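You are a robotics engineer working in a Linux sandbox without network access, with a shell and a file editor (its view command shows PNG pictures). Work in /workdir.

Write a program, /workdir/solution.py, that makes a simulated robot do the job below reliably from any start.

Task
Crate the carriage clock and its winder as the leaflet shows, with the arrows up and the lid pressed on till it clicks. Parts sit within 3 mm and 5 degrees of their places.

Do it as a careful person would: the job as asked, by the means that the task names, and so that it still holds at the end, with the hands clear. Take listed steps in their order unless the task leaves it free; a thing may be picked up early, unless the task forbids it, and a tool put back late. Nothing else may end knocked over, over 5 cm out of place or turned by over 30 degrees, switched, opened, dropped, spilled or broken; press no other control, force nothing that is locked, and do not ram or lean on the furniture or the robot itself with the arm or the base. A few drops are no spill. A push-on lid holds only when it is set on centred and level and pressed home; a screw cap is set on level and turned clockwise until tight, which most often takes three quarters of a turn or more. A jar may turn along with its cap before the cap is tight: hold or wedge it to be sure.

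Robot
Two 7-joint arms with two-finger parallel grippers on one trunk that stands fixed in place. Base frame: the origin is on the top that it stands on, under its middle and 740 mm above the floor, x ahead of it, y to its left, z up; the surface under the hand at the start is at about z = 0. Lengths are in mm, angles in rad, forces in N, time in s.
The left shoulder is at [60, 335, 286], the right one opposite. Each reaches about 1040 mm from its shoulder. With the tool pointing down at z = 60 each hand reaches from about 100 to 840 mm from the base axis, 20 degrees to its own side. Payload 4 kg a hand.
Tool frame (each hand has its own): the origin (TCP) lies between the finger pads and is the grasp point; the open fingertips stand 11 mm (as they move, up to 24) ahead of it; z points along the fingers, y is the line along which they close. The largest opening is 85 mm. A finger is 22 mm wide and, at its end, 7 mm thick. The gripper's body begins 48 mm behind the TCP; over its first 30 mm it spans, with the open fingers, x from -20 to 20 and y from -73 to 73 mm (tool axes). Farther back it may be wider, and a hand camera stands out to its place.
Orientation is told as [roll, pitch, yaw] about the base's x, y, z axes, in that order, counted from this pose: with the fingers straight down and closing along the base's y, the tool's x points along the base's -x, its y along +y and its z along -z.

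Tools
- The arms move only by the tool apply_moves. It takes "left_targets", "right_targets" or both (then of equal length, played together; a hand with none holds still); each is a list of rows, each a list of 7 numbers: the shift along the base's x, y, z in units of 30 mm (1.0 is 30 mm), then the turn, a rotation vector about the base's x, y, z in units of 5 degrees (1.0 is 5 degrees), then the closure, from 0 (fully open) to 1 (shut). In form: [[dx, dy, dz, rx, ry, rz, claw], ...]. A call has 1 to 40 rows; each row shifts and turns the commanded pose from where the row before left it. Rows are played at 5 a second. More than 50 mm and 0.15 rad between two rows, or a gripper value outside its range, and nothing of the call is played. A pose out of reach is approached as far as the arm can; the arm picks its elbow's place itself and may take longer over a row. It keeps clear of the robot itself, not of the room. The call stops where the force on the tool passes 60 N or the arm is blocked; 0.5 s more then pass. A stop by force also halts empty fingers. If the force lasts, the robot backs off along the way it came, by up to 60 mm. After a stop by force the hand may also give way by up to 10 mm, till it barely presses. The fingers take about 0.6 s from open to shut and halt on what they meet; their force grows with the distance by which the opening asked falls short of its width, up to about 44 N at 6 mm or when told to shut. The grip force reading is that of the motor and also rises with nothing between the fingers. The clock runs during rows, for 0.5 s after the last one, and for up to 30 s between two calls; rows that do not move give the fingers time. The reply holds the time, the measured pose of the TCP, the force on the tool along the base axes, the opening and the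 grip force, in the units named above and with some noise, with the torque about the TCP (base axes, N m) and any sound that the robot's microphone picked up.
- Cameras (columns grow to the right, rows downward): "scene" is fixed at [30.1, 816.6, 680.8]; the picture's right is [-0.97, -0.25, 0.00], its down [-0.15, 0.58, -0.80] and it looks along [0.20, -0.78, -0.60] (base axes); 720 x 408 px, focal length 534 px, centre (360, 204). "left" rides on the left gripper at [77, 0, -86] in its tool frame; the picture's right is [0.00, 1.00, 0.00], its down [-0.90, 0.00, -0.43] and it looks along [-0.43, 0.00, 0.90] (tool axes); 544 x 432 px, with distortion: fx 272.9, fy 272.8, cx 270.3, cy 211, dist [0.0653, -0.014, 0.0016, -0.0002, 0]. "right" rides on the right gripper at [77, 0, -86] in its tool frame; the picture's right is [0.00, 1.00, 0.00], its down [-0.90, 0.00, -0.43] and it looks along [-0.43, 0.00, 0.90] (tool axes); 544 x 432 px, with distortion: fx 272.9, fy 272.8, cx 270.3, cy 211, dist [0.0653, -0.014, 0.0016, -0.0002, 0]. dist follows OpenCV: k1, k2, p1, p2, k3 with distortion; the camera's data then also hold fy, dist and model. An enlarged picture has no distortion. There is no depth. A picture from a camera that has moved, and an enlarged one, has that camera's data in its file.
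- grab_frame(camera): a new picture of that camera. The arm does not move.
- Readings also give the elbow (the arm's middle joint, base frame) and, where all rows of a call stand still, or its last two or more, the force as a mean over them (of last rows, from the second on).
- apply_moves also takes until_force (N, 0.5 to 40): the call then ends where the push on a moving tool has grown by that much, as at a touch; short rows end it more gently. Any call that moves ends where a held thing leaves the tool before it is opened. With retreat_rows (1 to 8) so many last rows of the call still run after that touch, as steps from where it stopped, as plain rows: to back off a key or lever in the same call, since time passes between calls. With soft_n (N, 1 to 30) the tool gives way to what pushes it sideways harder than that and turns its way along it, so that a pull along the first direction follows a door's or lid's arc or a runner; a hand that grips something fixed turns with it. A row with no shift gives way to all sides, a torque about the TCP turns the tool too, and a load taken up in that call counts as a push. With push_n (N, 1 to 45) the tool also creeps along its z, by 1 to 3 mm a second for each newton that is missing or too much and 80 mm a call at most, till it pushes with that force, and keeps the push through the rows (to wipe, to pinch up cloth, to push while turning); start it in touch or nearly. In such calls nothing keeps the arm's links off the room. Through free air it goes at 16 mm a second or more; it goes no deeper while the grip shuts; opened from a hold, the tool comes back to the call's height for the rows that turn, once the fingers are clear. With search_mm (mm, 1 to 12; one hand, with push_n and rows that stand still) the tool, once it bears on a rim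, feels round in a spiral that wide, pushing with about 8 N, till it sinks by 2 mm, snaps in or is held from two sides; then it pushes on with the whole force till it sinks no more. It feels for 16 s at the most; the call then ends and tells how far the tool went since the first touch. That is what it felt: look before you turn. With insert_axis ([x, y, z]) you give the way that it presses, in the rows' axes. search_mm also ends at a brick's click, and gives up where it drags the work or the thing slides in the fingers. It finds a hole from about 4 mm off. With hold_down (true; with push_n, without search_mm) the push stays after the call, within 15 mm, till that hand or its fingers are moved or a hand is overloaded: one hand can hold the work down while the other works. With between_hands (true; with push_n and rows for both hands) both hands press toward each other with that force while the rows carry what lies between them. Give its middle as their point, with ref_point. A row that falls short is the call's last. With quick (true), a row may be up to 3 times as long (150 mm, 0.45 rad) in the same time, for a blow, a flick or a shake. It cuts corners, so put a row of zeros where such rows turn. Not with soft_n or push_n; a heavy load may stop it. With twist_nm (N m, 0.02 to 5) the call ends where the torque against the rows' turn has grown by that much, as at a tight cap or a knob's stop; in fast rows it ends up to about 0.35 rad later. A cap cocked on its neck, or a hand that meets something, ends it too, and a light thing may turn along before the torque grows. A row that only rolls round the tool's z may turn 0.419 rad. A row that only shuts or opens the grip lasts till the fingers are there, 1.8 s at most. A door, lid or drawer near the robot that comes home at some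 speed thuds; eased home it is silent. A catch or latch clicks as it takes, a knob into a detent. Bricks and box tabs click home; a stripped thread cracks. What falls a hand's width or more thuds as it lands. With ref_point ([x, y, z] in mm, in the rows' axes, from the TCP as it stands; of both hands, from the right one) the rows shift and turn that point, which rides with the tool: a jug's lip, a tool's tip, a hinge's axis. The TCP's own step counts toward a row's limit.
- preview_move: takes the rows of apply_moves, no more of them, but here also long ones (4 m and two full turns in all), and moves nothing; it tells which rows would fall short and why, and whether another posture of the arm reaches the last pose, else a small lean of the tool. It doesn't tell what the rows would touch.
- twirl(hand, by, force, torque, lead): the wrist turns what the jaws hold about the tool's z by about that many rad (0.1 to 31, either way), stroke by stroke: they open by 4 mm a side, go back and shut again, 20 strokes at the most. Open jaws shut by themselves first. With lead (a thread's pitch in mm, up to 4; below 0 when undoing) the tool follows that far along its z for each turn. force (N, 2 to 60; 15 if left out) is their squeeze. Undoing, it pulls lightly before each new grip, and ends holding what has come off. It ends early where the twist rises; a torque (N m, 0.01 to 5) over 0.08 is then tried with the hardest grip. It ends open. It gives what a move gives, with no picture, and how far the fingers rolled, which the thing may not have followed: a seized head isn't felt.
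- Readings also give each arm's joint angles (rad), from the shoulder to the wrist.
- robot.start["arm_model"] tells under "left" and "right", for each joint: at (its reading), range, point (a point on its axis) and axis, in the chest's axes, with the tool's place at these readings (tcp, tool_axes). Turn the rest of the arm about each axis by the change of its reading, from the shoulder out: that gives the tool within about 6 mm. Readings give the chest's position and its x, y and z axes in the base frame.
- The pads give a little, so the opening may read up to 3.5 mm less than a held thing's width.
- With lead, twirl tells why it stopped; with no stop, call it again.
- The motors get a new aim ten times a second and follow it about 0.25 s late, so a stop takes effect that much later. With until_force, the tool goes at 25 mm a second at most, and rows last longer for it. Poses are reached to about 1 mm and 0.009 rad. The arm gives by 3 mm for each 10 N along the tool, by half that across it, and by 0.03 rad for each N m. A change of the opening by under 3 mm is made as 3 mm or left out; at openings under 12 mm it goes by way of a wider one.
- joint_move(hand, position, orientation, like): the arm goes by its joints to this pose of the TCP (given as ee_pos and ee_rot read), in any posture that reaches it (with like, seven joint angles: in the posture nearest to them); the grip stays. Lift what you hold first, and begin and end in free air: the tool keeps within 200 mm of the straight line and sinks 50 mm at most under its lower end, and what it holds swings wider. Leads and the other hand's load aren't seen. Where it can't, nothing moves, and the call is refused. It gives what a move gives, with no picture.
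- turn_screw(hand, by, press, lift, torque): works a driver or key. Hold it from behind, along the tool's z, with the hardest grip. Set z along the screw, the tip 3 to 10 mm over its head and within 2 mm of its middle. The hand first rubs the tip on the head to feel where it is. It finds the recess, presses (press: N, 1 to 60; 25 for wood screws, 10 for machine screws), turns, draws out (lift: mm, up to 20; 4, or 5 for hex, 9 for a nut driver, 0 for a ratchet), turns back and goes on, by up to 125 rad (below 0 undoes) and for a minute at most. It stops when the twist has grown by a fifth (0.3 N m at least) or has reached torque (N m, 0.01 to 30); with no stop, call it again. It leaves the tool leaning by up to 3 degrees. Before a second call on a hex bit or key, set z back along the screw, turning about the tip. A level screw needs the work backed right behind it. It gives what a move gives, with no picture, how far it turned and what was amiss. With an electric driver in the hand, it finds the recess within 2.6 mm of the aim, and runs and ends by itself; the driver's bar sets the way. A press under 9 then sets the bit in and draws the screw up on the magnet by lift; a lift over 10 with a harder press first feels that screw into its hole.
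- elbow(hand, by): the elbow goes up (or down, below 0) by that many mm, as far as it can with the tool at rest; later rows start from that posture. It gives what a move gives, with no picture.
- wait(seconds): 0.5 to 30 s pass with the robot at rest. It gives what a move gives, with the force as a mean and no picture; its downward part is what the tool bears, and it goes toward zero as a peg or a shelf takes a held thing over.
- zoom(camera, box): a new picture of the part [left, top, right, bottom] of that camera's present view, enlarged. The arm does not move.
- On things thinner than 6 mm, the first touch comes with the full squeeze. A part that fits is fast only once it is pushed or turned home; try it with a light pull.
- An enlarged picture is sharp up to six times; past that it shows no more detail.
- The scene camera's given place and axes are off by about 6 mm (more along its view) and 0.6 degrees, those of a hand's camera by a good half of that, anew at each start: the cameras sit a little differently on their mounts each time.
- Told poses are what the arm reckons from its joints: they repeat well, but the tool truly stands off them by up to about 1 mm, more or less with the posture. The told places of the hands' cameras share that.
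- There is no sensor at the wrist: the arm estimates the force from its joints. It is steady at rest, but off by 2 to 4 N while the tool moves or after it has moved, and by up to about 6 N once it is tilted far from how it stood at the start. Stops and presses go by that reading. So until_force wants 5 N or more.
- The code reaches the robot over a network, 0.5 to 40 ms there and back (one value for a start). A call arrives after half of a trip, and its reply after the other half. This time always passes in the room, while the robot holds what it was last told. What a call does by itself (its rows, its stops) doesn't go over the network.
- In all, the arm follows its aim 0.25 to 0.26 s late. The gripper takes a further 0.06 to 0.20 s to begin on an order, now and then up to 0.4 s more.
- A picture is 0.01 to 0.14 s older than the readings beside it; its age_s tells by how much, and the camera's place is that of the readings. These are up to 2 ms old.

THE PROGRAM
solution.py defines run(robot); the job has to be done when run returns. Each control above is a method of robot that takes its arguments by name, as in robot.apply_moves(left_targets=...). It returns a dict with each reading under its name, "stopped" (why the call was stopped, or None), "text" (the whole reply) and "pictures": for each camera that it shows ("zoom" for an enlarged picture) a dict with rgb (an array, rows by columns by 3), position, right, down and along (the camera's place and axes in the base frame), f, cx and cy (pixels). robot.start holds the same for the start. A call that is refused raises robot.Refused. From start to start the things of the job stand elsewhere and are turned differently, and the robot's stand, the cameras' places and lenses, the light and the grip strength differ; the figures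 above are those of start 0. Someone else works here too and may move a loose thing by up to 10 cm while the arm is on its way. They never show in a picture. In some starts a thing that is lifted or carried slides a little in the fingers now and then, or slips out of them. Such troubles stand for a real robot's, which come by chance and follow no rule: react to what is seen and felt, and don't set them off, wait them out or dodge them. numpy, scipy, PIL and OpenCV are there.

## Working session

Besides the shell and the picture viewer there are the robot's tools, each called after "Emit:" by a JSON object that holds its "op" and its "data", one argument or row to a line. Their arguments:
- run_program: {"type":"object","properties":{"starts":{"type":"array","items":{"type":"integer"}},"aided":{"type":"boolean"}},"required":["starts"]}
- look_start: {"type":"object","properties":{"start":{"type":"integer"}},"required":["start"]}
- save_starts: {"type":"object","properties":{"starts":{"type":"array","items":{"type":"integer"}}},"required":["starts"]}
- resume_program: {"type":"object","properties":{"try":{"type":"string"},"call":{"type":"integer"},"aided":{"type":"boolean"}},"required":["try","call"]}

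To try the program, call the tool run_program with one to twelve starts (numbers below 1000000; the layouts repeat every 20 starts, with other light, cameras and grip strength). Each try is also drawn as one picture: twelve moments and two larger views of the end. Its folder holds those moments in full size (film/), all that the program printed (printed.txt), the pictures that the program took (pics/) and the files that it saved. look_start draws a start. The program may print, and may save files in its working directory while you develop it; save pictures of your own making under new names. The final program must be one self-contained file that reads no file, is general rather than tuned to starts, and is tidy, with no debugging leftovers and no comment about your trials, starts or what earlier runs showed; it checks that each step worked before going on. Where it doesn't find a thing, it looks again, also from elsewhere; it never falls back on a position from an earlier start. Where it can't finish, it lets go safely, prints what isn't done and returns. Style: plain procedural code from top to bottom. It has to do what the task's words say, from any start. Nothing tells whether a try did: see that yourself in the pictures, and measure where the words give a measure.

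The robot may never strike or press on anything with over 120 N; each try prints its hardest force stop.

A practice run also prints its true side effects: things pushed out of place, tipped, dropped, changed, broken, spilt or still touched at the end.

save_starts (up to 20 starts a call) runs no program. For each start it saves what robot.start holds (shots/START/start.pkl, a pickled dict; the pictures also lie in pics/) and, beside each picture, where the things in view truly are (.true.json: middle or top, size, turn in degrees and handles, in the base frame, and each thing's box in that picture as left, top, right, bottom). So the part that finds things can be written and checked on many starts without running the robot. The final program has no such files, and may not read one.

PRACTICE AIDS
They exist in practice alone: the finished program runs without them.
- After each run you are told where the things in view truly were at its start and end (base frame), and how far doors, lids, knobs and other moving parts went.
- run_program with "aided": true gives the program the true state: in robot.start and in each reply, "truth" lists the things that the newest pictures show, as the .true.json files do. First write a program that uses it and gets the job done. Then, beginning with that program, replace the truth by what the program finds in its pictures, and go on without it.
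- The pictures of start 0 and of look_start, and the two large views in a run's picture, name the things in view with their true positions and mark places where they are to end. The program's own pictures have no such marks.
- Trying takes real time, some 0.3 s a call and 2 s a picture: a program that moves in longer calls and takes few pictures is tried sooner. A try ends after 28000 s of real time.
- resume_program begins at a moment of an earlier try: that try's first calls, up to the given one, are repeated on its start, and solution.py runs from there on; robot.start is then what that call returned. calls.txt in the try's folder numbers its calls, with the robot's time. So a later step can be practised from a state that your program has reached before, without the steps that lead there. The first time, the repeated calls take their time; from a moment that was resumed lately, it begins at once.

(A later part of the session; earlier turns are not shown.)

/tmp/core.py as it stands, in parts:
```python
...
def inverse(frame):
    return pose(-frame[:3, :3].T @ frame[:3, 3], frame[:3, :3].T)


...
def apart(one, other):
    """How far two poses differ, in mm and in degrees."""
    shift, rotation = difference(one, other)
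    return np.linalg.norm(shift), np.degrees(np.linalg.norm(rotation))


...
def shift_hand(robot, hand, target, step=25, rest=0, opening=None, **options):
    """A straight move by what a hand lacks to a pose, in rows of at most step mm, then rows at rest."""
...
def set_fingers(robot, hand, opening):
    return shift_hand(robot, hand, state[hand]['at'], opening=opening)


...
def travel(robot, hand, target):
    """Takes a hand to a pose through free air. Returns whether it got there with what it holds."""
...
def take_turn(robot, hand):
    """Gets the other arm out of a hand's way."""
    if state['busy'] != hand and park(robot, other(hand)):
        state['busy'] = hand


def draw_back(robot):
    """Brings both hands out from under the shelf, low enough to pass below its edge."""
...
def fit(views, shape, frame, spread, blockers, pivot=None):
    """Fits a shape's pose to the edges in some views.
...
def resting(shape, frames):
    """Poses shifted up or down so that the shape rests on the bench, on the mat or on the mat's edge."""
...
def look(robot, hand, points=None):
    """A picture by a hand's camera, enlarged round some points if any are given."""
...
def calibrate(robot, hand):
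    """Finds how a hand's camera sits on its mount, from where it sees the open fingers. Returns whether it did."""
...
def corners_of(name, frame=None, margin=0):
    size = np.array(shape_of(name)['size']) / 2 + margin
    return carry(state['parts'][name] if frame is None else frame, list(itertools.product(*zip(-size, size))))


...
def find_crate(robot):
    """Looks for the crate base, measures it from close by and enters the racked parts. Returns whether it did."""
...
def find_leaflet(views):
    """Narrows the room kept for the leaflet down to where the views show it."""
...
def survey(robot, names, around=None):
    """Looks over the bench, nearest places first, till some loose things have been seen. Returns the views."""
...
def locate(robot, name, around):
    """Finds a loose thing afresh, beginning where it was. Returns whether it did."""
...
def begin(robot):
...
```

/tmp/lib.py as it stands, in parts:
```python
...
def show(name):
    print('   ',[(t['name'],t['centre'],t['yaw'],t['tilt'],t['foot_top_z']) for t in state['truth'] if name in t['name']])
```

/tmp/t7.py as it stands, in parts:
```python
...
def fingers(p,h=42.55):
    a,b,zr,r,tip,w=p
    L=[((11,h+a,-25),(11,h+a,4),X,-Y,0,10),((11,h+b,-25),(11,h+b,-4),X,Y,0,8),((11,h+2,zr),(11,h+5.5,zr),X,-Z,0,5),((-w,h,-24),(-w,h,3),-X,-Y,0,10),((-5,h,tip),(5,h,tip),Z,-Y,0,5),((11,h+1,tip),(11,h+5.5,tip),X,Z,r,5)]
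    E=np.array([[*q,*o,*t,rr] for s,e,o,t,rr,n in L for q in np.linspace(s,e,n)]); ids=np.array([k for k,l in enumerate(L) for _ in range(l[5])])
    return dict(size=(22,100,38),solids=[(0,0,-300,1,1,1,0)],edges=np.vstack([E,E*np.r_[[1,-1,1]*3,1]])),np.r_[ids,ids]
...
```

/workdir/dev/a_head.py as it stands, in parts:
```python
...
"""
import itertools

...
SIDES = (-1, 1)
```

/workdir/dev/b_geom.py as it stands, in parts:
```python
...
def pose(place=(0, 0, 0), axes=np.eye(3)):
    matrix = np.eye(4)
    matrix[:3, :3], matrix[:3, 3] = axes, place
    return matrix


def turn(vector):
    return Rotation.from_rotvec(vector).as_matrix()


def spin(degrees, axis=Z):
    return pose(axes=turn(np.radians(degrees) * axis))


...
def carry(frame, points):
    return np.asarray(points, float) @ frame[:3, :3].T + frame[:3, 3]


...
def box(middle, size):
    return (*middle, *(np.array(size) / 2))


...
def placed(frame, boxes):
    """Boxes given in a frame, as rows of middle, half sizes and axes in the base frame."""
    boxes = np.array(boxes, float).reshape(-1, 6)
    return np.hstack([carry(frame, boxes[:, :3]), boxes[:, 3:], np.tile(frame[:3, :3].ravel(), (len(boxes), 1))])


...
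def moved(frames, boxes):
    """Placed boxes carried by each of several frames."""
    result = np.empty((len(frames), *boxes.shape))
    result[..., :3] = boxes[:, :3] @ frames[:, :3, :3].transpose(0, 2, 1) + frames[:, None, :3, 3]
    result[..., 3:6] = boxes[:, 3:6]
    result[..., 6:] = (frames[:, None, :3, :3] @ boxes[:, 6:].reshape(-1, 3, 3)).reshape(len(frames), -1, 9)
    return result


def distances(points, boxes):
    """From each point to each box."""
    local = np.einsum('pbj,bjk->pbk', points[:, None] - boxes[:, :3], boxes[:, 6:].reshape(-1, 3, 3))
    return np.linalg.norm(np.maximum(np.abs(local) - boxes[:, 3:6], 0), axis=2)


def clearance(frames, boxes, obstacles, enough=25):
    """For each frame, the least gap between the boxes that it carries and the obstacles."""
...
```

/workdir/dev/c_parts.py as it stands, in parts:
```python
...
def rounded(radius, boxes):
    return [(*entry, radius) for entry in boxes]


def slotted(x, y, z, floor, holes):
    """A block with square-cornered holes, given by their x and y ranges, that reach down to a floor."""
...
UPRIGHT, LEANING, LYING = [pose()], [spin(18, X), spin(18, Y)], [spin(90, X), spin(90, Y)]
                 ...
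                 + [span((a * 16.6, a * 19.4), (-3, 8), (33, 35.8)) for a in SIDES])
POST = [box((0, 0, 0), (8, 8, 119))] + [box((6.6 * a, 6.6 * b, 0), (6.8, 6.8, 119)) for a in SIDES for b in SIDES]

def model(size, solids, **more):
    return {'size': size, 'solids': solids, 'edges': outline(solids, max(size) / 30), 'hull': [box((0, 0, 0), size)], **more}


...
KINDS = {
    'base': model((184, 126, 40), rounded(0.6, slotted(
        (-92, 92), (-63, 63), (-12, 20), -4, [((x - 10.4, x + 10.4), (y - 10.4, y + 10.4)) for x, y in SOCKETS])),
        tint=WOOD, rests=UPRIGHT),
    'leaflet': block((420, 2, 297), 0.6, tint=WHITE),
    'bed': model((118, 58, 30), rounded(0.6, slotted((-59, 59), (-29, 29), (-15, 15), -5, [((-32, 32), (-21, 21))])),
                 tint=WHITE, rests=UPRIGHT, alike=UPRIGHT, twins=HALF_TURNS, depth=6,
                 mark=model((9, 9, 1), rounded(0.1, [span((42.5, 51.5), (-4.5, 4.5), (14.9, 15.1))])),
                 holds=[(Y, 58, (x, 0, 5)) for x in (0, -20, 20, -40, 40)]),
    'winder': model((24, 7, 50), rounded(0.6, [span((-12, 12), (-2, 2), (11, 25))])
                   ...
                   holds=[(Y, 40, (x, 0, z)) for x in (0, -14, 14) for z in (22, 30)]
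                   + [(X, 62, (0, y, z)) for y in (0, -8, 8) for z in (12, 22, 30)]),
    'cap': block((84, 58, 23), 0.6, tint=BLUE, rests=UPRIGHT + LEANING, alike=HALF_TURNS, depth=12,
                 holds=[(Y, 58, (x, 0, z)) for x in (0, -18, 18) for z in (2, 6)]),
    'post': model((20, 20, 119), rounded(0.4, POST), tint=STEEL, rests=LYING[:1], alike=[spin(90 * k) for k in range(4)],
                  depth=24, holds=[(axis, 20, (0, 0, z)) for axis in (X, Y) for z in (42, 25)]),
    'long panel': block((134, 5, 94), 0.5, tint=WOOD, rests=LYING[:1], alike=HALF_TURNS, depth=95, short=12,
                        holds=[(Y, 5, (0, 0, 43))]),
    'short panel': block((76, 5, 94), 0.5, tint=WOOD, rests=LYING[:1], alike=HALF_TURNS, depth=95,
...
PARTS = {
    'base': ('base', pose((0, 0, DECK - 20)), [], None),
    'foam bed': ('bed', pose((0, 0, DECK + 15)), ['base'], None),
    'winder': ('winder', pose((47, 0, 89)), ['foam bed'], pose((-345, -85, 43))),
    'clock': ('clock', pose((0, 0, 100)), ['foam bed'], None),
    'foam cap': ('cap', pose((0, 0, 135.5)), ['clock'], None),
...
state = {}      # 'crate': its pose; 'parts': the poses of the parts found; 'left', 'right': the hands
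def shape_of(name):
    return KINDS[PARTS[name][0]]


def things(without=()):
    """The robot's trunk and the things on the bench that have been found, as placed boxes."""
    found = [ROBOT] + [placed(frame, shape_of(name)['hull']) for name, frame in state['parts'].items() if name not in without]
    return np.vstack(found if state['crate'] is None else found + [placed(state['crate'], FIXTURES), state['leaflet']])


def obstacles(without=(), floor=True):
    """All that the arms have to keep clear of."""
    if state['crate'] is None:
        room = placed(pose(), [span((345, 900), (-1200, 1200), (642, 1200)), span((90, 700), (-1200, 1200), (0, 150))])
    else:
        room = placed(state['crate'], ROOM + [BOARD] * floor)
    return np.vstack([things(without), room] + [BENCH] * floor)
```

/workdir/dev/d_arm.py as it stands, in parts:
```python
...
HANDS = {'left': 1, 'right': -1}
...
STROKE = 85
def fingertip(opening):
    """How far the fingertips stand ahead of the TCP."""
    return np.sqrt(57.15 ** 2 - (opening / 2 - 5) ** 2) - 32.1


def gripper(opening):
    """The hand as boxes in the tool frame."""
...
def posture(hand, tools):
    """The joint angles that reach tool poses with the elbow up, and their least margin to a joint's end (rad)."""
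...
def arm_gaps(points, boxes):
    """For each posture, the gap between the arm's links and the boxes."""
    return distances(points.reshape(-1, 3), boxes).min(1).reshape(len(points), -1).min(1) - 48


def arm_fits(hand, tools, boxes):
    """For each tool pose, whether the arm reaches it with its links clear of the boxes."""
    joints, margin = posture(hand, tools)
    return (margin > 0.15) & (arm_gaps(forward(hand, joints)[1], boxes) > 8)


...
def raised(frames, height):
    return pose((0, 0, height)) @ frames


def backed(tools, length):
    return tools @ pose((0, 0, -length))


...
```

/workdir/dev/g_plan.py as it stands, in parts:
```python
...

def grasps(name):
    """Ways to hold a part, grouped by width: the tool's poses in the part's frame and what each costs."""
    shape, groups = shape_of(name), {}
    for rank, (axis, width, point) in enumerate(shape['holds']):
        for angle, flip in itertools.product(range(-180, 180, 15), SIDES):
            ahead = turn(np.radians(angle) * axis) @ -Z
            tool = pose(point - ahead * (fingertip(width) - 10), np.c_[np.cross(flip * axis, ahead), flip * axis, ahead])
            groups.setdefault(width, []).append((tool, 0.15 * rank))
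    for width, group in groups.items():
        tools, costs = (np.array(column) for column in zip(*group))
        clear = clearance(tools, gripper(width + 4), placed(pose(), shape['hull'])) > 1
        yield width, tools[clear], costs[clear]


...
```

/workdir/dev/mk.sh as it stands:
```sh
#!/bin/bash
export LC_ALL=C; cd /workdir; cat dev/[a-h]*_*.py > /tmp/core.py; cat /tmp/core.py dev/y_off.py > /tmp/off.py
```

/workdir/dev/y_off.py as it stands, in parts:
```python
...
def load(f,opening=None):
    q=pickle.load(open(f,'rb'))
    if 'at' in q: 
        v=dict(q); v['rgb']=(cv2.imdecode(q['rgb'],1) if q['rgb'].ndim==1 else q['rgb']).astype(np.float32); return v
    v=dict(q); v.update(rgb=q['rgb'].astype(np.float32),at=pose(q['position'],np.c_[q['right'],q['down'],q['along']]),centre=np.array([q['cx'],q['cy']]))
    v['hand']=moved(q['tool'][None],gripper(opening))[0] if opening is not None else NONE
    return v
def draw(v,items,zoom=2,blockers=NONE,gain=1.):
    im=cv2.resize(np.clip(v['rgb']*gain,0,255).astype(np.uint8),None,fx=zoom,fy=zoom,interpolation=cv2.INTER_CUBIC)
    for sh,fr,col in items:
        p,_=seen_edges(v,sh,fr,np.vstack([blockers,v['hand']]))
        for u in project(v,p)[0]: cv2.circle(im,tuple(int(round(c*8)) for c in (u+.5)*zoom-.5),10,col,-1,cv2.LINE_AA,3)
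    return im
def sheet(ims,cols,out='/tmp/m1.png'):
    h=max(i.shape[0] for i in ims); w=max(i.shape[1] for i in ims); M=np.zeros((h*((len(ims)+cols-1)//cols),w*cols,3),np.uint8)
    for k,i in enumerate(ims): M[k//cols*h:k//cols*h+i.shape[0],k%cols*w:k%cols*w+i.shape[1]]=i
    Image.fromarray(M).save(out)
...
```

```bash
cd /workdir; python - <<'E'
p='dev/c_parts.py'; s=open(p).read()
s=s.replace('''    'bed': model((118, 58, 30), rounded(0.6, slotted((-59, 59), (-29, 29), (-15, 15), -5, [((-32, 32), (-21, 21))])),
''','''    'bed': model((118, 58, 30), rounded(0.6, BED), hull=BED,
''')
s=s.replace("POST = [box(","BED = slotted((-59, 59), (-29, 29), (-15, 15), -5, [((-32, 32), (-21, 21))])\nPOST = [box(")
s=s.replace("holds=[(Y, 58, (x, 0, 5)) for x in (0, -20, 20, -40, 40)]),","holds=[(Y, 58, (x, 0, 5)) for x in (0, -15, 15, -30, 30, -45, 45)] + [(X, 27, (45.5 * s, 0, 9)) for s in SIDES]),")
s=s.replace("+ [(X, 62, (0, y, z)) for y in (0, -8, 8) for z in (12, 22, 30)]),","+ [(X, 62, (0, y, z)) for z in (24, 12, 0) for y in (0, -8, 8)] + [(Z, 72, (x, 0, 0)) for x in (0, -14, 14)]),")
s=s.replace("for x in (0, -18, 18) for z in (2, 6)]","for z in (3, 9) for x in (0, -18, 18)]")
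s=s.replace("short=12,\n                        holds=[(Y, 5, (0, 0, 43))]","short=15,\n                        holds=[(Y, 5, (0, 0, 44))]")
open(p,'w').write(s)
p='dev/g_plan.py'; s=open(p).read()
a=s.index("def grasps(")
s=s[:a]+'''@functools.cache
def grasps(kind, askew):
    """Ways to hold a part, grouped by width: the tool's poses in the part's frame and what each costs."""
    shape, groups, found = KINDS[kind], {}, []
    for rank, (axis, width, point) in enumerate(shape['holds']):
        for angle, flip in itertools.product(range(-180, 180, 15), SIDES):
            ahead = turn(np.radians(angle) * axis) @ np.cross(axis, Y if axis[0] else X)
            tool = pose(point - ahead * (fingertip(width) - 10), np.c_[np.cross(flip * axis, ahead), flip * axis, ahead])
            groups.setdefault(width, []).append((tool, 0.15 * rank))
    for width, group in groups.items():
        tools, costs = (np.array(column) for column in zip(*group))
        clear = clearance(tools, gripper(width + 4), placed(pose(), shape['hull'])) > 1
        found.append((width, tools[clear] @ spin(askew, X), costs[clear]))
    return found


def slant(tools):
    return np.degrees(np.arccos(np.clip(-tools[..., 2, 2], -1, 1)))


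def choices(name, start, goals, steepest=55, askew=0):
    """Ways to take a part from a pose to one of some goals, best first, as (hand, grasp, width, opening, goal)."""
    world, around, found = obstacles([name]), obstacles([name], floor=False), []
    goals, depth, short = np.reshape(goals, (-1, 4, 4)), shape_of(name)['depth'], shape_of(name).get('short', 0)
    for (width, tools, costs), hand in itertools.product(grasps(PARTS[name][0], askew), HANDS):
        keep = (slant(start @ tools) < 58) & (slant(goals[:, None] @ tools) < steepest).any(0)
        for back, up in ((0, 0), (55, 0), (0, 45)):
            keep[keep] = arm_fits(hand, raised(backed(start @ tools[keep], back), up), world)
        keep[keep] = clearance(start @ tools[keep], gripper(width), world, 2) > 1
        tools, costs, picks = tools[keep], costs[keep], start @ tools[keep]
        openings = np.minimum(width + np.array([22, 14, 8 + abs(askew) / 2]), STROKE)
        room = np.array([np.min([clearance(backed(picks, back), gripper(opening), around, 8) for back in (0, 25, 55)], axis=0)
                         for opening in openings])
        crowding = (8 - room) / 4 + [[0], [0.4], [0.7]] + 100 * (room < 2)
        joints, margin = posture(hand, picks)
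        costs = costs + crowding.min(0) + slant(picks) / 25 + 3 * np.maximum(0.5 - margin, 0) + 0.5 * (hand != state['busy'])
        costs += 0.1 * np.abs(joints[:, 6] - state[hand]['joints'][6])

        puts = raised(goals[:, None] @ tools, short)
        keep = (costs < 100) & (slant(puts) < steepest)
        for back, up in ((0, 0), (45, 0), (0, depth - short + 25)):
            keep[keep] = arm_fits(hand, raised(backed(puts[keep], back), up), world)
        for back in (0, 20, 45):
            keep[keep] = clearance(backed(puts[keep], back), gripper(width + 8), world, 2) > 1
        (ends, margin), (goal, tool) = posture(hand, puts[keep]), np.nonzero(keep)
        totals = costs[tool] + slant(puts[keep]) / 10 + 3 * np.maximum(0.5 - margin, 0) + 0.1 * np.abs(ends - joints[tool]).max(1)
        found += [(total, hand, tools[t], width, openings[crowding[:, t].argmin()], goals[g]) for total, g, t in zip(totals, goal, tool)]
    return [entry[1:] for entry in sorted(found, key=lambda entry: entry[0])]


def free_spots(name, attitude):
    """Poses in which a part could be set down on the roomiest places of the mat."""
    places = carry(state['crate'], [(x, y, 60) for x in range(-380, 400, 20) for y in range(-100, 120, 20)])
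    room = distances(places, things([name])).min(1) - np.linalg.norm(shape_of(name)['size'][:2]) / 2
    merit = np.where(room > 15, room.clip(0, 45) - 0.03 * np.linalg.norm(places - state['crate'][:3, 3], axis=1), -np.inf)
    spots = []
    while len(spots) < 24 and merit.max() > -np.inf:
        place = places[merit.argmax()]
        spots += [pose(place) @ spin(yaw) @ attitude for yaw in range(0, 360, 45)]
        merit[np.linalg.norm(places - place, axis=1) < 150] = -np.inf
    return resting(shape_of(name), np.reshape(spots, (-1, 4, 4)))


def plan(name):
    """The ways to put a part in its place and True; failing those, ways to a better starting point and False."""
    shape, here = shape_of(name), state['parts'][name]
    stands = shape['rests'][0] is UPRIGHT[0]
    goals = state['crate'] @ PARTS[name][1] @ np.array(shape['alike'])
    standing = free_spots(name, pose()) if stands else []
    for askew in (0, 12, -12):
        found = choices(name, here, goals, 33 if stands else 55, askew)
        if found:
            return found, True
        found = choices(name, here, standing, askew=askew)
        if found:
            return found, False
    axis = np.argmax(np.abs(here[2, :3]))
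    level = pose(axes=Rotation.align_vectors([Z], [np.eye(3)[axis] * np.sign(here[2, axis])])[0].as_matrix())
    return choices(name, here, [spot for spot in free_spots(name, level) if choices(name, spot, standing)]), False
'''
open(p,'w').write(s)
p='dev/a_head.py'; s=open(p).read(); s=s.replace("import itertools","import functools\nimport itertools"); open(p,'w').write(s)
p='dev/b_geom.py'; s=open(p).read()
s=s.replace("(frames[:, None, :3, :3] @ boxes[:, 6:].reshape(-1, 3, 3)).reshape(len(frames), -1, 9)","(frames[:, None, :3, :3] @ boxes[:, 6:].reshape(-1, 3, 3)).reshape(len(frames), len(boxes), 9)")
s=s.replace('''    local = np.einsum('pbj,bjk->pbk', points[:, None] - boxes[:, :3], boxes[:, 6:].reshape(-1, 3, 3))
    return np.linalg.norm(np.maximum(np.abs(local) - boxes[:, 3:6], 0), axis=2)''','''    axes = boxes[:, 6:].reshape(-1, 3, 3).transpose(2, 1, 0)
    return np.sqrt(sum(np.maximum(np.abs(points @ axes[k] - (boxes[:, :3].T * axes[k]).sum(0)) - boxes[:, 3 + k], 0) ** 2
                       for k in range(3)))''')
open(p,'w').write(s)
p='dev/d_arm.py'; s=open(p).read()
s=s.replace("distances(points.reshape(-1, 3), boxes).min(1).reshape(len(points), -1).min(1) - 48","distances(points, boxes).min((1, 2)) - 48")
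open(p,'w').write(s)
E
bash dev/mk.sh; python -c "import scipy; print(scipy.__version__)"
(python /tmp/t3.py 21,23,25,26,27,30,0,2,4 > /tmp/o1 2>&1 &  python /tmp/t3.py 31,33,34,35,38,39,9,12,16 > /tmp/o2 2>&1; wait); grep -v ^leaf /tmp/o1 /tmp/o2 -h
```

```text
1.16.1
21 foam cap: l w58 o80.0 10/0  0.0s | lid: r w20 o42.0 30/30  0.0s
23 winder: r w4 o26.0 15/15  0.0s | clock: l w62 o84.0 1/0 spot [180. -20.  34.  90.   0. -45.] 1.9s | clock: r w62 o76.0 45/45 spot [-180.    0.   50.    0.    0.  180.] 2.0s | foam cap: r w58 o80.0 13/0  0.0s
25 winder: r w4 o26.0 15/15  0.0s | clock: l w62 o84.0 3/0 spot [-180.    0.   34.   90.    0.  -90.] 1.4s | clock: l w62 o84.0 45/45 spot [180. -40.  50.   0.   0.  45.] 1.5s | foam cap: r w58 o80.0 7/0  0.0s
26 winder: l w4 o26.0 15/15  0.0s | clock: l w62 o84.0 4/0 spot [180. -20.  34.  90.   0.  90.] 1.4s | clock: l w62 o70.0 45/45 spot [-380.    0.   50.    0.    0.   90.] 1.5s | foam cap: r w58 o80.0 21/15  0.0s
27 foam bed: r w27 o49.0 15/15  0.1s | foam cap: r w58 o80.0 20/19  0.1s
30 foam cap: r w58 o66.0 0/0  0.0s
0 winder: r w4 o26.0 15/15  0.0s
2 winder: r w4 o26.0 15/15  0.0s
4 winder: l w24 o46.0 15/15  0.0s
31 clock: l w40 o62.0 37/45 spot [180. -40.  50.   0.   0. -45.] 0.2s | foam cap: r w58 o80.0 6/15  0.1s
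33 foam cap: r w58 o66.0 32/30  0.0s
34 clock: l w72 o85.0 2/0 spot [180. -40.  34.  90.   0. -45.] 1.6s | clock: r w62 o76.0 45/45 spot [-180.    0.   50.    0.    0.  180.] 1.7s
35 foam cap: r w58 o80.0 14/0  0.0s
38 clock: l w62 o84.0 5/0 spot [180. -40.  34.  90.   0.  90.] 1.5s | clock: l w62 o84.0 45/45 spot [180. -40.  50.   0.   0.  45.] 1.6s
39 winder: r w4 o26.0 15/15  0.0s | clock: l w40 o62.0 5/15  0.1s | foam cap: r w58 o80.0 11/0  0.0s
9 winder: l w4 o26.0 15/15  0.0s
12 
16 
```

```bash
cd /workdir; cat > dev/h_work.py <<'E'


# ---------------------------------------------------------------- taking and placing

def refit(views, name, spread, pivot=None):
    """Corrects a part's pose from some views, searching wider if need be. Returns whether they show it."""
    for wide in (1, 3):
        frame, support, count = fit(views, shape_of(name), state['parts'][name], wide * np.array(spread), things([name]), pivot)
        if support > 0.7 and count > 20:
            state['parts'][name] = frame
            return True
    return False


def see_load(robot, hand):
    """Measures how a part sits in the fingers. Returns the view, or None if it isn't seen there."""
    arm = state[hand]
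    view = look(robot, hand, corners_of(arm['load'], margin=10))
    if not refit([view], arm['load'], (1.5, 0.7, 1.5, 1, 2, 1), arm['at']):
        return None
    arm['grip'] = inverse(arm['at']) @ state['parts'][arm['load']]
    return view


def see_site(robot, hand, name, site, spread, views=()):
    """The crate's frame as the parts that a part goes into show it; the given one if they can't be seen."""
    _, place, mates, _ = PARTS[name]
    solids = [(*carry(PARTS[mate][1], solid[:3]), *solid[3:]) for mate in mates for solid in shape_of(mate)['solids']]
    mouth = raised(site @ place, shape_of(name)['depth'])
    view = look(robot, hand, corners_of(name, mouth, 25)[::2])
    frame, support, count = fit([view, *views], model((60, 60, 60), solids), site, (spread, spread, 0.7, 0.15, 0.15, spread / 2),
                                things(mates), pose(corners_of(name, mouth)[::2].mean(0)))
    return frame if support > 0.6 and count > 20 else site


def holding(hand):
    arm = state[hand]
    return bool(arm['load']) and arm['opening'] > arm['width'] - min(arm['width'] - 1.2, 7.5)


def let_go(robot, hand):
    """Opens the fingers a little and draws them back."""
    arm = state[hand]
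    arm['load'] = None
    set_fingers(robot, hand, min(arm['width'] + 8, STROKE))
    shift_hand(robot, hand, backed(arm['at'], 45), step=12)


def pick(robot, name, hand, grasp, width):
    """Takes a part that lies before the open fingers and lifts it. Returns whether it is held."""
    arm, tool = state[hand], state['parts'][name] @ grasp
    arm['width'] = width
    for back in (32, 26):
        shift_hand(robot, hand, backed(tool, back))
    if shift_hand(robot, hand, tool, step=4, until_force=12)['stopped']:
        shift_hand(robot, hand, backed(tool, 55))
        return False
    set_fingers(robot, hand, max(width - 10, 0))
    arm.update(load=name, grip=inverse(grasp))
    if holding(hand) and arm['opening'] < width + 4:
        stopped = shift_hand(robot, hand, raised(arm['at'], 45), step=8)['stopped']
        if not stopped and holding(hand):
            return True
    let_go(robot, hand)
    return False


def lower(robot, hand, height, step, force):
    """Lowers what is held till its middle is at a height or it meets something. Returns how far above that it is."""
    arm = state[hand]
    shift_hand(robot, hand, raised(arm['at'], height - (arm['at'] @ arm['grip'])[2, 3]), step=step, until_force=force)
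    return (arm['at'] @ arm['grip'])[2, 3] - height


def set_down(robot, hand, goal):
    """Sets what is held down on a free spot."""
    arm = state[hand]
    see_load(robot, hand)
    shift_hand(robot, hand, raised(goal, 8) @ inverse(arm['grip']), step=8)
    lower(robot, hand, goal[2, 3] - 5, 1.2, 8)


def insert(robot, hand, site, alike):
    """Lines what is held up with its place and lowers it in. Returns whether it went all the way."""
    arm, name = state[hand], state[hand]['load']
    depth, short = shape_of(name)['depth'], shape_of(name).get('short', 0)
    for attempt, offset in enumerate(PROBES):
        for height in (10, 6) if attempt == 0 else (6,):
            view = see_load(robot, hand)
            if view is None:
                return False
            site = see_site(robot, hand, name, site, 1.5 if height == 10 else 0.5, [view])
            goal = site @ pose((*offset, 0)) @ PARTS[name][1] @ alike
            for above in (height, height - 1.5, height - 3):
                shift_hand(robot, hand, raised(goal, depth + above) @ inverse(arm['grip']), step=8)
        if lower(robot, hand, goal[2, 3] + depth - 5, 1, 8) < 2:
            if depth - short > 10:
                lower(robot, hand, goal[2, 3] + short + 4, 4, 12)
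            if lower(robot, hand, goal[2, 3] + (short or -3), 1, 10) < 5:
                return True
        if not holding(hand):
            return False
        shift_hand(robot, hand, raised(arm['at'], goal[2, 3] + depth + 8 - state['parts'][name][2, 3]), step=8)
    return False


PROBES = [(0, 0)] + [(r * np.cos(a), r * np.sin(a)) for r, count in ((0.6, 6), (1.3, 8)) for a in np.arange(count) * 2 * np.pi / count]


def in_place(name, site):
    """Whether a part sits where the leaflet wants it."""
    errors = [apart(state['parts'][name], site @ PARTS[name][1] @ alike) for alike in shape_of(name)['alike']]
    return any(shift < 2.7 and angle < 4 for shift, angle in errors)


def move_part(robot, name):
    """One attempt at taking a part to its place, or to a better starting point.

    Returns 'placed', 'again' (its pose is known), 'lost' (it has to be looked for) or 'stuck'.
    """
    options, final = plan(name)
    shape, site, here = shape_of(name), state['crate'], state['parts'][name]
    for hand, grasp, width, opening, goal in options[:24:3]:
        take_turn(robot, hand)
        alike = inverse(state['crate'] @ PARTS[name][1]) @ goal
        hover = raised(goal, shape['depth'] * final + 20)
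        if final and shape['size'][1] > 30 and travel(robot, hand, hover @ grasp):
            set_fingers(robot, hand, STROKE)
            site = see_site(robot, hand, name, state['crate'], 2)
        set_fingers(robot, hand, opening)
        if travel(robot, hand, backed(here @ grasp, 55)):
            break
    else:
        return 'stuck'
    if not refit([look(robot, hand, corners_of(name, margin=15))], name, (2, 2, 1, 1.5, 1.5, 2.5)):
        return 'lost'
    if max(apart(here, state['parts'][name])) > 6:
        return 'again'
    if not pick(robot, name, hand, grasp, width):
        return 'lost'
    arm = state[hand]
    see_load(robot, hand)
    if not travel(robot, hand, hover @ inverse(arm['grip'])) or not holding(hand):
        return 'stuck'
    if not final:
        set_down(robot, hand, goal)
        let_go(robot, hand)
        return 'lost'
    if not insert(robot, hand, site, alike):
        return 'stuck'
    let_go(robot, hand)
    state['parts'][name] = raised(state['parts'][name], -shape.get('short', 0))
    view = look(robot, hand, corners_of(name, margin=25))
    if not refit([view], name, (1.5, 1.5, 1.5, 1.5, 1.5, 1.5)):
        return 'lost'
    return 'placed' if in_place(name, state['crate']) else 'again'


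def install(robot, name):
    """Puts a part in its place. Returns whether it is there."""
    outcome = 'lost' if PARTS[name][3] is None else 'again'
    for _ in range(10):
        if outcome == 'lost' and not locate(robot, name, state['parts'].get(name, state['crate'])[:3, 3]):
            return False
        outcome = move_part(robot, name)
        if outcome in ('placed', 'stuck'):
            break
    return outcome == 'placed'


def run(robot):
    begin(robot)
    draw_back(robot)
    for hand in HANDS:
        calibrate(robot, hand)
    if not find_crate(robot):
        print('Not done: the crate base was not found.')
        return
    find_leaflet(survey(robot, [name for name in PARTS if name not in state['parts']]))
    for name in list(PARTS)[1:]:
        if not install(robot, name):
            print('Not done:', name)
            return
E
cat > dev/x_log.py <<'E'


# ======== development logging
import pickle, time
np.set_printoptions(precision=2,suppress=True,linewidth=200)
LOG=open('log.txt','w',buffering=1); CL={'n':0,'t':0,'v':0,'res':[]}
def brief(T): return np.r_[T[:3,3],Rotation.from_matrix(T[:3,:3]).as_euler('xyz',degrees=True)].round(2)
def loc(T): return brief(inverse(state['crate'])@T) if state.get('crate') is not None else brief(T)
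def log(*a): print(f"[{CL['n']} {CL['t']:.0f}]",*a,file=LOG)
class Spy:
    def __init__(s,r): s.r=r; s.start=r.start; s.Refused=r.Refused
    def __getattr__(s,k):
        def f(**kw):
            CL['n']+=1
            try: r=getattr(s.r,k)(**kw)
            except s.Refused as e: log('REFUSED',k,str(e)[:200]); raise
            CL['t']=r.get('t',CL['t'])
            if k!='zoom':
                h=kw.get('hand') or ('left' if 'left_targets' in kw else 'right')
                extra=[l[:150] for l in r['text'].split('\n') if l and not l.startswith(('left_','right_','chest','t:','left joints','right joints','stops so far','Played','played','Pictures','pictures'))]
                p=np.array(r[h+'_ee_pos']); p=carry(inverse(state['crate']),p) if state.get('crate') is not None else p
                log('   ',k[:5],h[0],p.round(1),'F',r[h+'_contact_force'],'o',r[h+'_opening'],{a:b for a,b in kw.items() if a in('until_force','push_n')} or '','STOP'*bool(r['stopped']),extra or '')
            return r
        return f
def wrap(name,show):
    f=globals()[name]
    def g(*a,**k):
        t=time.process_time(); r=f(*a,**k); m=show(r,*a,**k)
        if m is not None: log(name,m,f'{time.process_time()-t:.1f}s' if time.process_time()-t>1 else '')
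        return r
    globals()[name]=g
def _look(v,robot,hand,points=None):
    CL['v']+=1; v['id']=CL['v']
    q=dict(v,rgb=cv2.imencode('.jpg',v['rgb'].astype(np.uint8),[1,96,cv2.IMWRITE_JPEG_SAMPLING_FACTOR,cv2.IMWRITE_JPEG_SAMPLING_FACTOR_444])[1].ravel(),who=hand,state={k:({a:b for a,b in x.items() if a!='lens'} if k in HANDS else x) for k,x in state.items()})
    pickle.dump(q,open(f"v{CL['v']:03d}.pkl",'wb'))
wrap('look',_look)
FITS=[]
def _fit(r,views,shape,frame,spread,blockers,pivot=None):
    import sys
    who=sys._getframe(2).f_code.co_name
    if who in('search','<listcomp>','calibrate'): return None
    FITS.append(dict(who=who,views=[v.get('id') for v in views],shape={k:shape[k] for k in('size','solids')},frame=frame,spread=spread,blockers=blockers.astype(np.float32),pivot=pivot,result=r))
    return f"#{len(FITS)-1} {who} v{[v.get('id') for v in views]} sup {r[1]:.2f} n {r[2]} d {np.round(apart(frame,r[0]),2)} {loc(r[0])}"
wrap('fit',_fit)
wrap('search',lambda r,views,shape,b:f"{shape['size']} v{[v.get('id') for v in views]} {r[1]:.2f} {loc(r[0])}")
wrap('calibrate',lambda r,robot,hand:f"{hand} {r}")
wrap('plan',lambda r,name:f"{name} n {len(r[0])} final {r[1]} "+(f"{r[0][0][0]} w {r[0][0][2]} o {r[0][0][3]} slant {slant(state['parts'][name]@r[0][0][1]):.0f}/{slant(r[0][0][4]@r[0][0][1]):.0f} goal {loc(r[0][0][4])}" if r[0] else ''))
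wrap('travel',lambda r,*a:None if r else 'FAILED')
wrap('lower',lambda r,robot,hand,*a:f"left {r:.1f} part {loc(state[hand]['at']@state[hand]['grip'])}")
wrap('see_load',lambda r,robot,hand:f"grip {brief(state[hand]['grip'])}")
for _n in ('inspect','pick','insert'): wrap(_n,lambda r,*a:f"-> {r}")
def _mp(r,robot,name):
    CL['res'].append(name.replace('foam ','').replace(' panel','').replace('post ','p')+':'+r[0]); return f"{name} ==> {r}"
wrap('move_part',_mp)
_run=run
def run(robot):
    try: _run(Spy(robot))
    finally:
        pickle.dump(FITS,open('fits.pkl','wb')); print(' '.join(CL['res']),'t',round(CL['t']))
E
cat > dev/mk.sh <<'E'
#!/bin/bash
export LC_ALL=C; cd /workdir; cat dev/[a-h]*_*.py > /tmp/core.py; cat /tmp/core.py dev/y_off.py > /tmp/off.py; cat /tmp/core.py dev/x_log.py $1 > solution.py
E
bash dev/mk.sh; python -m pyflakes /tmp/core.py 2>&1 | head; python -c "exec(open('/tmp/core.py').read())"; df -h /workdir | tail -1; du -sh runs
```

```text
python3.13: No module named pyflakes
/dev/vda        252G  2.0G   80G   3% /
338M	runs
```

Emit:
{"op": "run_program", "data": {
  "starts": [40,42,44,49],
  "aided": true
}}

```text
start 40: the program ran to its end; ended at 111 s after 54 calls; force stops 0; side effects: none; picture: runs/014_start40/film.png
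truly, at the start (base frame, mm): foam bed middle [290.0, 240.0, 29.0], turned -90.0 degrees; carriage clock middle [430.0, 413.0, 50.0], turned 91.0 degrees; clock winder middle [200.0, 375.0, 43.0], turned -90.0 degrees; foam cap middle [152.0, 8.0, 26.0], turned 36.0 degrees; corner post middle [385.0, 200.0, 78.0], turned -90.0 degrees; corner post middle [385.0, 265.0, 78.0], turned -90.0 degrees; corner post middle [385.0, 330.0, 78.0], turned -90.0 degrees; corner post middle [385.0, 395.0, 78.0], turned -90.0 degrees; long panel middle [400.0, -180.0, 61.0], turned -90.0 degrees; short panel middle [400.0, -325.0, 61.0], turned -90.0 degrees; long panel middle [345.0, -180.0, 61.0], turned -90.0 degrees; short panel middle [345.0, -325.0, 61.0], turned -90.0 degrees; crate lid middle [225.0, -333.0, 31.0], turned -139.0 degrees; crate leaflet middle [561.0, 32.0, 133.0], turned -92.0 degrees; crate base middle [285.0, 30.0, 37.0], turned -90.0 degrees; crate job board middle [285.0, 30.0, 15.0], turned -90.0 degrees
truly, at the end (base frame, mm): foam bed middle [290.0, 240.0, 29.0], turned -90.0 degrees; carriage clock middle [430.0, 413.0, 50.0], turned 91.0 degrees; clock winder middle [200.0, 375.0, 43.0], turned -90.0 degrees; foam cap middle [152.0, 8.0, 26.0], turned 36.0 degrees; corner post middle [385.0, 200.0, 78.0], turned -90.0 degrees; corner post middle [385.0, 265.0, 78.0], turned -90.0 degrees; corner post middle [385.0, 330.0, 78.0], turned -90.0 degrees; corner post middle [385.0, 395.0, 78.0], turned -90.0 degrees; long panel middle [400.0, -180.0, 61.0], turned -90.0 degrees; short panel middle [400.0, -325.0, 61.0], turned -90.0 degrees; long panel middle [345.0, -180.0, 61.0], turned -90.0 degrees; short panel middle [345.0, -325.0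, 61.0], turned -90.0 degrees; crate lid middle [225.0, -333.0, 31.0], turned -139.0 degrees; orange t-shirt middle [271.0, -571.0, 32.0], its own corners (two of the hem, then the upper outer ends) [[186.0, -585.0, 2.0], [263.0, -567.0, 1.0], [319.0, -669.0, 1.0], [214.0, -497.0, 1.0]], the middle of its top edge [361.0, -599.0, 2.0], 20% lying open; crate base middle [285.0, 30.0, 37.0], turned -90.0 degrees; crate job board middle [285.0, 30.0, 15.0], turned -90.0 degrees
Not done: foam bed
 t 111

start 42: the program ran to its end; ended at 159 s after 105 calls; force stops 0; side effects: none; picture: runs/014_start42/film.png
truly, at the start (base frame, mm): foam bed middle [346.0, 306.0, 29.0], turned 126.0 degrees; carriage clock middle [485.0, 382.0, 50.0], turned -100.0 degrees; clock winder middle [250.0, 425.0, 43.0], turned -90.0 degrees; foam cap middle [197.0, 155.0, 26.0], turned 99.0 degrees; corner post middle [435.0, 250.0, 78.0], turned -90.0 degrees; corner post middle [435.0, 315.0, 78.0], turned -90.0 degrees; corner post middle [435.0, 380.0, 78.0], turned -90.0 degrees; corner post middle [435.0, 445.0, 78.0], turned -90.0 degrees; long panel middle [450.0, -130.0, 61.0], turned -90.0 degrees; short panel middle [450.0, -275.0, 61.0], turned -90.0 degrees; long panel middle [395.0, -130.0, 61.0], turned -90.0 degrees; short panel middle [395.0, -275.0, 61.0], turned -90.0 degrees; crate lid middle [239.0, -223.0, 31.0], turned -136.0 degrees; towel middle [322.0, 736.0, 21.0], its own corners [[286.0, 709.0, 3.0], [372.0, 631.0, 3.0], [351.0, 892.0, 5.0], [188.0, 737.0, 4.0]], 30% lying open; crate leaflet middle [615.0, 80.0, 133.0], turned -90.0 degrees; crate base middle [335.0, 80.0, 37.0], turned -90.0 degrees
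truly, at the end (base frame, mm): foam bed middle [346.0, 306.0, 29.0], turned 126.0 degrees; carriage clock middle [485.0, 382.0, 50.0], turned -100.0 degrees; clock winder middle [250.0, 425.0, 43.0], turned -90.0 degrees; foam cap middle [197.0, 155.0, 26.0], turned 99.0 degrees; corner post middle [435.0, 250.0, 78.0], turned -90.0 degrees; corner post middle [435.0, 315.0, 78.0], turned -90.0 degrees; corner post middle [435.0, 380.0, 78.0], turned -90.0 degrees; corner post middle [435.0, 445.0, 78.0], turned -90.0 degrees; long panel middle [450.0, -130.0, 61.0], turned -90.0 degrees; short panel middle [450.0, -275.0, 61.0], turned -90.0 degrees; long panel middle [395.0, -130.0, 61.0], turned -90.0 degrees; short panel middle [395.0, -275.0, 61.0], turned -90.0 degrees; crate lid middle [239.0, -223.0, 31.0], turned -136.0 degrees; orange t-shirt middle [321.0, -521.0, 32.0], its own corners (two of the hem, then the upper outer ends) [[236.0, -535.0, 2.0], [313.0, -517.0, 1.0], [369.0, -619.0, 1.0], [264.0, -447.0, 1.0]], the middle of its top edge [411.0, -549.0, 2.0], 20% lying open; towel middle [322.0, 736.0, 21.0], its own corners [[286.0, 709.0, 3.0], [372.0, 631.0, 3.0], [351.0, 892.0, 5.0], [188.0, 737.0, 4.0]], 30% lying open
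Not done: foam bed
 t 159

start 44: the program ran to its end; ended at 218 s after 129 calls; force stops 0; side effects: none; picture: runs/014_start44/film.png
truly, at the start (base frame, mm): foam bed middle [340.0, 290.0, 29.0], turned -90.0 degrees; carriage clock middle [334.0, 393.0, 50.0], turned 157.0 degrees; clock winder middle [250.0, 425.0, 43.0], turned -90.0 degrees; foam cap middle [208.0, 203.0, 26.0], turned -97.0 degrees; corner post middle [435.0, 250.0, 78.0], turned -90.0 degrees; corner post middle [435.0, 315.0, 78.0], turned -90.0 degrees; corner post middle [435.0, 380.0, 78.0], turned -90.0 degrees; corner post middle [435.0, 445.0, 78.0], turned -90.0 degrees; long panel middle [450.0, -130.0, 61.0], turned -90.0 degrees; short panel middle [450.0, -275.0, 61.0], turned -90.0 degrees; long panel middle [395.0, -130.0, 61.0], turned -90.0 degrees; short panel middle [395.0, -275.0, 61.0], turned -90.0 degrees; crate lid middle [281.0, -294.0, 31.0], turned -86.0 degrees; crate leaflet middle [608.0, 88.0, 133.0], turned -89.0 degrees; crate base middle [335.0, 80.0, 37.0], turned -90.0 degrees; crate job board middle [335.0, 80.0, 15.0], turned -90.0 degrees
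truly, at the end (base frame, mm): foam bed middle [340.0, 290.0, 29.0], turned -90.0 degrees; carriage clock middle [334.0, 393.0, 50.0], turned 157.0 degrees; clock winder middle [250.0, 425.0, 43.0], turned -90.0 degrees; foam cap middle [208.0, 203.0, 26.0], turned -97.0 degrees; corner post middle [435.0, 250.0, 78.0], turned -90.0 degrees; corner post middle [435.0, 315.0, 78.0], turned -90.0 degrees; corner post middle [435.0, 380.0, 78.0], turned -90.0 degrees; corner post middle [435.0, 445.0, 78.0], turned -90.0 degrees; long panel middle [450.0, -130.0, 61.0], turned -90.0 degrees; short panel middle [450.0, -275.0, 61.0], turned -90.0 degrees; long panel middle [395.0, -130.0, 61.0], turned -90.0 degrees; short panel middle [395.0, -275.0, 61.0], turned -90.0 degrees; crate lid middle [281.0, -294.0, 31.0], turned -86.0 degrees; orange t-shirt middle [321.0, -521.0, 32.0], its own corners (two of the hem, then the upper outer ends) [[236.0, -535.0, 2.0], [313.0, -517.0, 1.0], [369.0, -619.0, 1.0], [264.0, -447.0, 1.0]], the middle of its top edge [411.0, -549.0, 2.0], 20% lying open; crate base middle [335.0, 80.0, 37.0], turned -90.0 degrees
Not done: foam bed
 t 218

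start 49: the program ran to its end; ended at 180 s after 115 calls; force stops 0; side effects: none; picture: runs/014_start49/film.png
truly, at the start (base frame, mm): foam bed middle [269.0, 308.0, 29.0], turned -4.0 degrees; carriage clock middle [311.0, 415.0, 50.0], turned 90.0 degrees; clock winder middle [200.0, 475.0, 43.0], turned -90.0 degrees; foam cap middle [132.0, 84.0, 26.0], turned -104.0 degrees; corner post middle [385.0, 300.0, 78.0], turned -90.0 degrees; corner post middle [385.0, 365.0, 78.0], turned -90.0 degrees; corner post middle [385.0, 430.0, 78.0], turned -90.0 degrees; corner post middle [385.0, 495.0, 78.0], turned -90.0 degrees; long panel middle [400.0, -80.0, 61.0], turned -90.0 degrees; short panel middle [400.0, -225.0, 61.0], turned -90.0 degrees; long panel middle [345.0, -80.0, 61.0], turned -90.0 degrees; short panel middle [345.0, -225.0, 61.0], turned -90.0 degrees; crate lid middle [135.0, -178.0, 31.0], turned 20.0 degrees; crate base middle [285.0, 130.0, 37.0], turned -90.0 degrees; crate leaflet middle [562.0, 140.0, 133.0], turned -91.0 degrees; crate job board middle [285.0, 130.0, 15.0], turned -90.0 degrees
truly, at the end (base frame, mm): foam bed middle [269.0, 310.0, 29.0], turned -4.0 degrees; carriage clock middle [311.0, 415.0, 50.0], turned 90.0 degrees; clock winder middle [200.0, 475.0, 43.0], turned -90.0 degrees; foam cap middle [132.0, 84.0, 26.0], turned -104.0 degrees; corner post middle [385.0, 300.0, 78.0], turned -90.0 degrees; corner post middle [385.0, 365.0, 78.0], turned -90.0 degrees; corner post middle [385.0, 430.0, 78.0], turned -90.0 degrees; corner post middle [385.0, 495.0, 78.0], turned -90.0 degrees; long panel middle [400.0, -80.0, 61.0], turned -90.0 degrees; short panel middle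 [400.0, -225.0, 61.0], turned -90.0 degrees; long panel middle [345.0, -80.0, 61.0], turned -90.0 degrees; short panel middle [345.0, -225.0, 61.0], turned -90.0 degrees; crate lid middle [135.0, -178.0, 31.0], turned 20.0 degrees; towel middle [272.0, 786.0, 21.0], its own corners [[236.0, 759.0, 3.0], [321.0, 681.0, 3.0], [300.0, 943.0, 5.0], [138.0, 787.0, 4.0]], 30% lying open; orange t-shirt middle [271.0, -470.0, 32.0], its own corners (two of the hem, then the upper outer ends) [[186.0, -485.0, 2.0], [263.0, -467.0, 1.0], [319.0, -569.0, 1.0], [214.0, -397.0, 1.0]], the middle of its top edge [361.0, -498.0, 2.0], 20% lying open
Not done: foam bed
bed:l t 180
```

```bash
cd /workdir; ls runs/014_start40 | head -40 | tr '\n' ' '; echo; grep -v "     joint\|     apply" runs/014_start40/log.txt | cut -c1-150 | head -40; grep -A12 "plan foam bed" runs/014_start49/log.txt | cut -c1-220 | head -40
```

```text
calls.txt film film.png fits.pkl log.txt pics printed.txt solution.py v001.pkl v002.pkl v003.pkl v004.pkl v005.pkl v006.pkl v007.pkl v008.pkl v009.pkl v010.pkl v011.pkl v012.pkl v013.pkl v014.pkl v015.pkl v016.pkl v017.pkl v018.pkl v019.pkl v020.pkl v021.pkl v022.pkl v023.pkl 
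[5 5] calibrate left True 
[6 5] calibrate right True 
[11 17] search (184, 126, 40) v[3] 0.67 [284.66  29.64  35.52  -1.01  -0.37  90.  ] 
[14 22] fit #0 find_crate v[4] sup 0.99 n 142 d [0.45 0.06] [-0.39  0.22 34.07  0.    0.01 -0.06] 
[16 28] search (118, 58, 30) v[5] 0.43 [-210.89    4.01   31.49   -1.84    1.64   -0.12] 
[16 28] search (62, 40, 72) v[5] 0.27 [-385.03  144.06   51.97    1.7     4.94    3.1 ] 
[16 28] search (84, 58, 23) v[5] 0.09 [  12.61 -102.88   35.14   17.7     0.94   40.83] 
[16 28] search (176, 118, 34) v[5] 0.00 [-226.84   85.2    38.35    3.81   -1.33   -0.36] 
[18 32] search (62, 40, 72) v[6] 0.49 [-383.62  142.69   50.72    0.12   -1.58  179.72] 
[18 32] search (84, 58, 23) v[6] 0.00 [  30.35 -284.85    0.      0.      0.     90.06] 
[18 32] search (176, 118, 34) v[6] 0.05 [-633.36   15.9    21.99   -2.32    0.55 -159.  ] 
[20 36] search (84, 58, 23) v[7] 0.70 [  21.3  -133.28   27.45   -0.59    0.81  -54.57] 
[20 36] search (176, 118, 34) v[7] 0.00 [ -92.24 -473.18   22.79   -4.7     2.25    0.1 ] 
[22 38] search (176, 118, 34) v[8] 0.58 [362.08 -60.49  32.53   0.88  -1.66 131.68] 
[22 38] fit #1 find_leaflet v[5, 6, 7, 8] sup 1.00 n 63 d [3.77 1.24] [ -3.39 250.28 132.65 -27.04   0.3   -1.21] 
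[26 47] search (118, 58, 30) v[9, 10] 0.00 [-183.75    4.58   29.41    0.45    0.62   -0.04] 
[26 47] inspect -> False 
[28 49] search (118, 58, 30) v[11] 0.13 [-45.79 200.22  28.2   17.23   8.79   0.28] 
[30 52] search (118, 58, 30) v[12] 0.43 [-210.71    4.49   31.23    1.14    1.47   -0.03] 
[34 63] search (118, 58, 30) v[13, 14] 0.00 [-183.53    4.74   29.31    0.36    0.48    0.09] 
[34 63] inspect -> False 
[36 65] search (118, 58, 30) v[15] 0.15 [-68.31 200.42  30.19  18.77  10.11   0.74] 
[39 71] search (118, 58, 30) v[16] 0.00 [-81.89 208.05  22.84   7.14  -5.83  -2.3 ] 
[41 74] search (118, 58, 30) v[17] 0.44 [-211.85    3.79   32.79   -0.58    3.55   -0.06] 
[47 93] search (118, 58, 30) v[18, 19] 0.36 [-210.7     4.93   28.53   -0.01    0.05    0.07] 
[47 93] fit #2 right_way_round v[18, 19] sup 0.00 n 0 d [0. 0.] [-210.7     4.93   28.53   -0.01    0.05    0.07] 
[47 93] fit #3 right_way_round v[18, 19] sup 0.00 n 208 d [0. 0.] [-210.7     4.93   28.53    0.01   -0.05 -179.93] 
[49 102] search (118, 58, 30) v[18, 19, 20] 0.31 [-210.02    4.53   29.71   -0.15   -0.2     0.25] 
[49 102] fit #4 right_way_round v[18, 19, 20] sup 0.00 n 0 d [0. 0.] [-210.02    4.53   29.71   -0.15   -0.2     0.25] 
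[49 102] fit #5 right_way_round v[18, 19, 20] sup 0.00 n 312 d [0. 0.] [-210.02    4.53   29.71    0.15    0.2  -179.75] 
[51 106] search (118, 58, 30) v[18, 19, 20, 21] 0.32 [-209.96    4.62   29.73   -0.09    0.3  -179.8 ] 
[51 106] fit #6 right_way_round v[18, 19, 20, 21] sup 0.00 n 416 d [0. 0.] [-209.96    4.62   29.73   -0.09    0.3  -179.8 ] 
[51 106] fit #7 right_way_round v[18, 19, 20, 21] sup 0.00 n 0 d [0. 0.] [-209.96    4.62   29.73    0.09   -0.3     0.2 ] 
[51 106] inspect -> False 2.2s
[53 111] search (118, 58, 30) v[22] 0.40 [-210.84    3.57   30.63   -2.61    3.54   -0.64] 
[54 111] search (118, 58, 30) v[23] 0.43 [-210.29    3.72   30.26   -2.03   -0.91    0.14] 
[33 61] plan foam bed n 31 final True right w 58 o 80.0 slant 0/0 goal [ 0.  0. 69.  0.  0.  0.] 
[34 64]     joint l [-473.3 -119.9  280.7] F [1.2, 0.2, -0.7] o 85.2   
[35 67]     joint r [382.2 122.6 237.8] F [0.6, 1.0, -0.4] o 85.2   
[36 70]     joint r [-15.3   0.4 109.5] F [1.1, 0.1, -1.0] o 85.2   
[37 71]     apply r [-15.1   0.6 109.7] F [1.2, 0.1, -0.8] o 85.2   
[38 71] fit #4 see_site v[14] sup 1.00 n 246 d [0.27 0.09] [ 0.07  0.2  -0.17 -0.01 -0.05  0.08] 
[39 72]     apply r [-15.1   0.6 109.8] F [1.1, 0.0, -0.8] o 80.0   
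[40 76]     joint r [-179.7  -32.5  100. ] F [-0.2, 0.2, -0.2] o 80.0   
[41 76] fit #5 refit v[15] sup 1.00 n 148 d [2.19 0.48] [-178.5   -15.66   28.62    0.04    0.04   86.48] 
[42 77]     apply r [-179.1  -30.3   76.1] F [0.6, 0.1, 0.0] o 80.0   
[43 78]     apply r [-179.   -30.4   68.9] F [1.5, 0.3, 0.1] o 80.0   
[44 80]     apply r [-180.3  -30.2   44.2] F [0.6, 0.0, 0.6] o 80.0 {'until_force': 12}  
[45 81]     apply r [-180.6  -30.1   45. ] F [0.2, -0.3, 2.1] o 50.0   
```

```bash
cd /workdir; cat >> dev/y_off.py <<'E'
def view_of(run,i): return load(glob.glob(f'/workdir/runs/{run}*/v{i:03d}.pkl')[0])
def fits_of(run): return pickle.load(open(glob.glob(f'/workdir/runs/{run}*/fits.pkl')[0],'rb'))
def restore(v):
    state.clear(); state.update(v['state'])
def showfit(run,k,zoom=1,which=None):
    f=fits_of(run)[k]; sh=model(f['shape']['size'],f['shape']['solids'])
    return [draw(view_of(run,i),[(sh,f['result'][0],(255,0,255))],zoom,f['blockers']) for i in f['views'][which or slice(None)]]
E
bash dev/mk.sh; cat > /tmp/v4.py <<'E'
exec(open('/tmp/off.py').read())
sheet([view_of('014_start40',i)['rgb'] for i in (9,10)]+showfit('014_start40',3)+showfit('014_start49',4)+showfit('014_start49',5),3)
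E
python /tmp/v4.py; grep -A8 "^\[45 81" runs/014_start49/log.txt | cut -c1-200
```

```text
[45 81]     apply r [-180.6  -30.1   45. ] F [0.2, -0.3, 2.1] o 50.0   
[46 82]     apply r [-180.7  -30.1   43.8] F [0.6, 0.2, 0.7] o 66.4   
[47 83]     apply r [-179.3  -30.8   88.6] F [0.5, -0.3, 0.5] o 66.4   
[47 83] pick -> False 
[47 83] move_part foam bed ==> lost 
[48 85]     joint r [-110.8   45.4  198.8] F [0.3, 0.4, 0.9] o 66.4   
[49 86]     joint r [-96.2  72.  167.1] F [0.7, 0.5, 0.6] o 66.4   
[51 89]     joint r [-177.     3.9  210. ] F [1.3, 0.2, -0.5] o 66.4   
[52 89] search (118, 58, 30) v[16, 17] 0.00 [ 130.03 -285.02    0.      0.      0.     90.04] 
```

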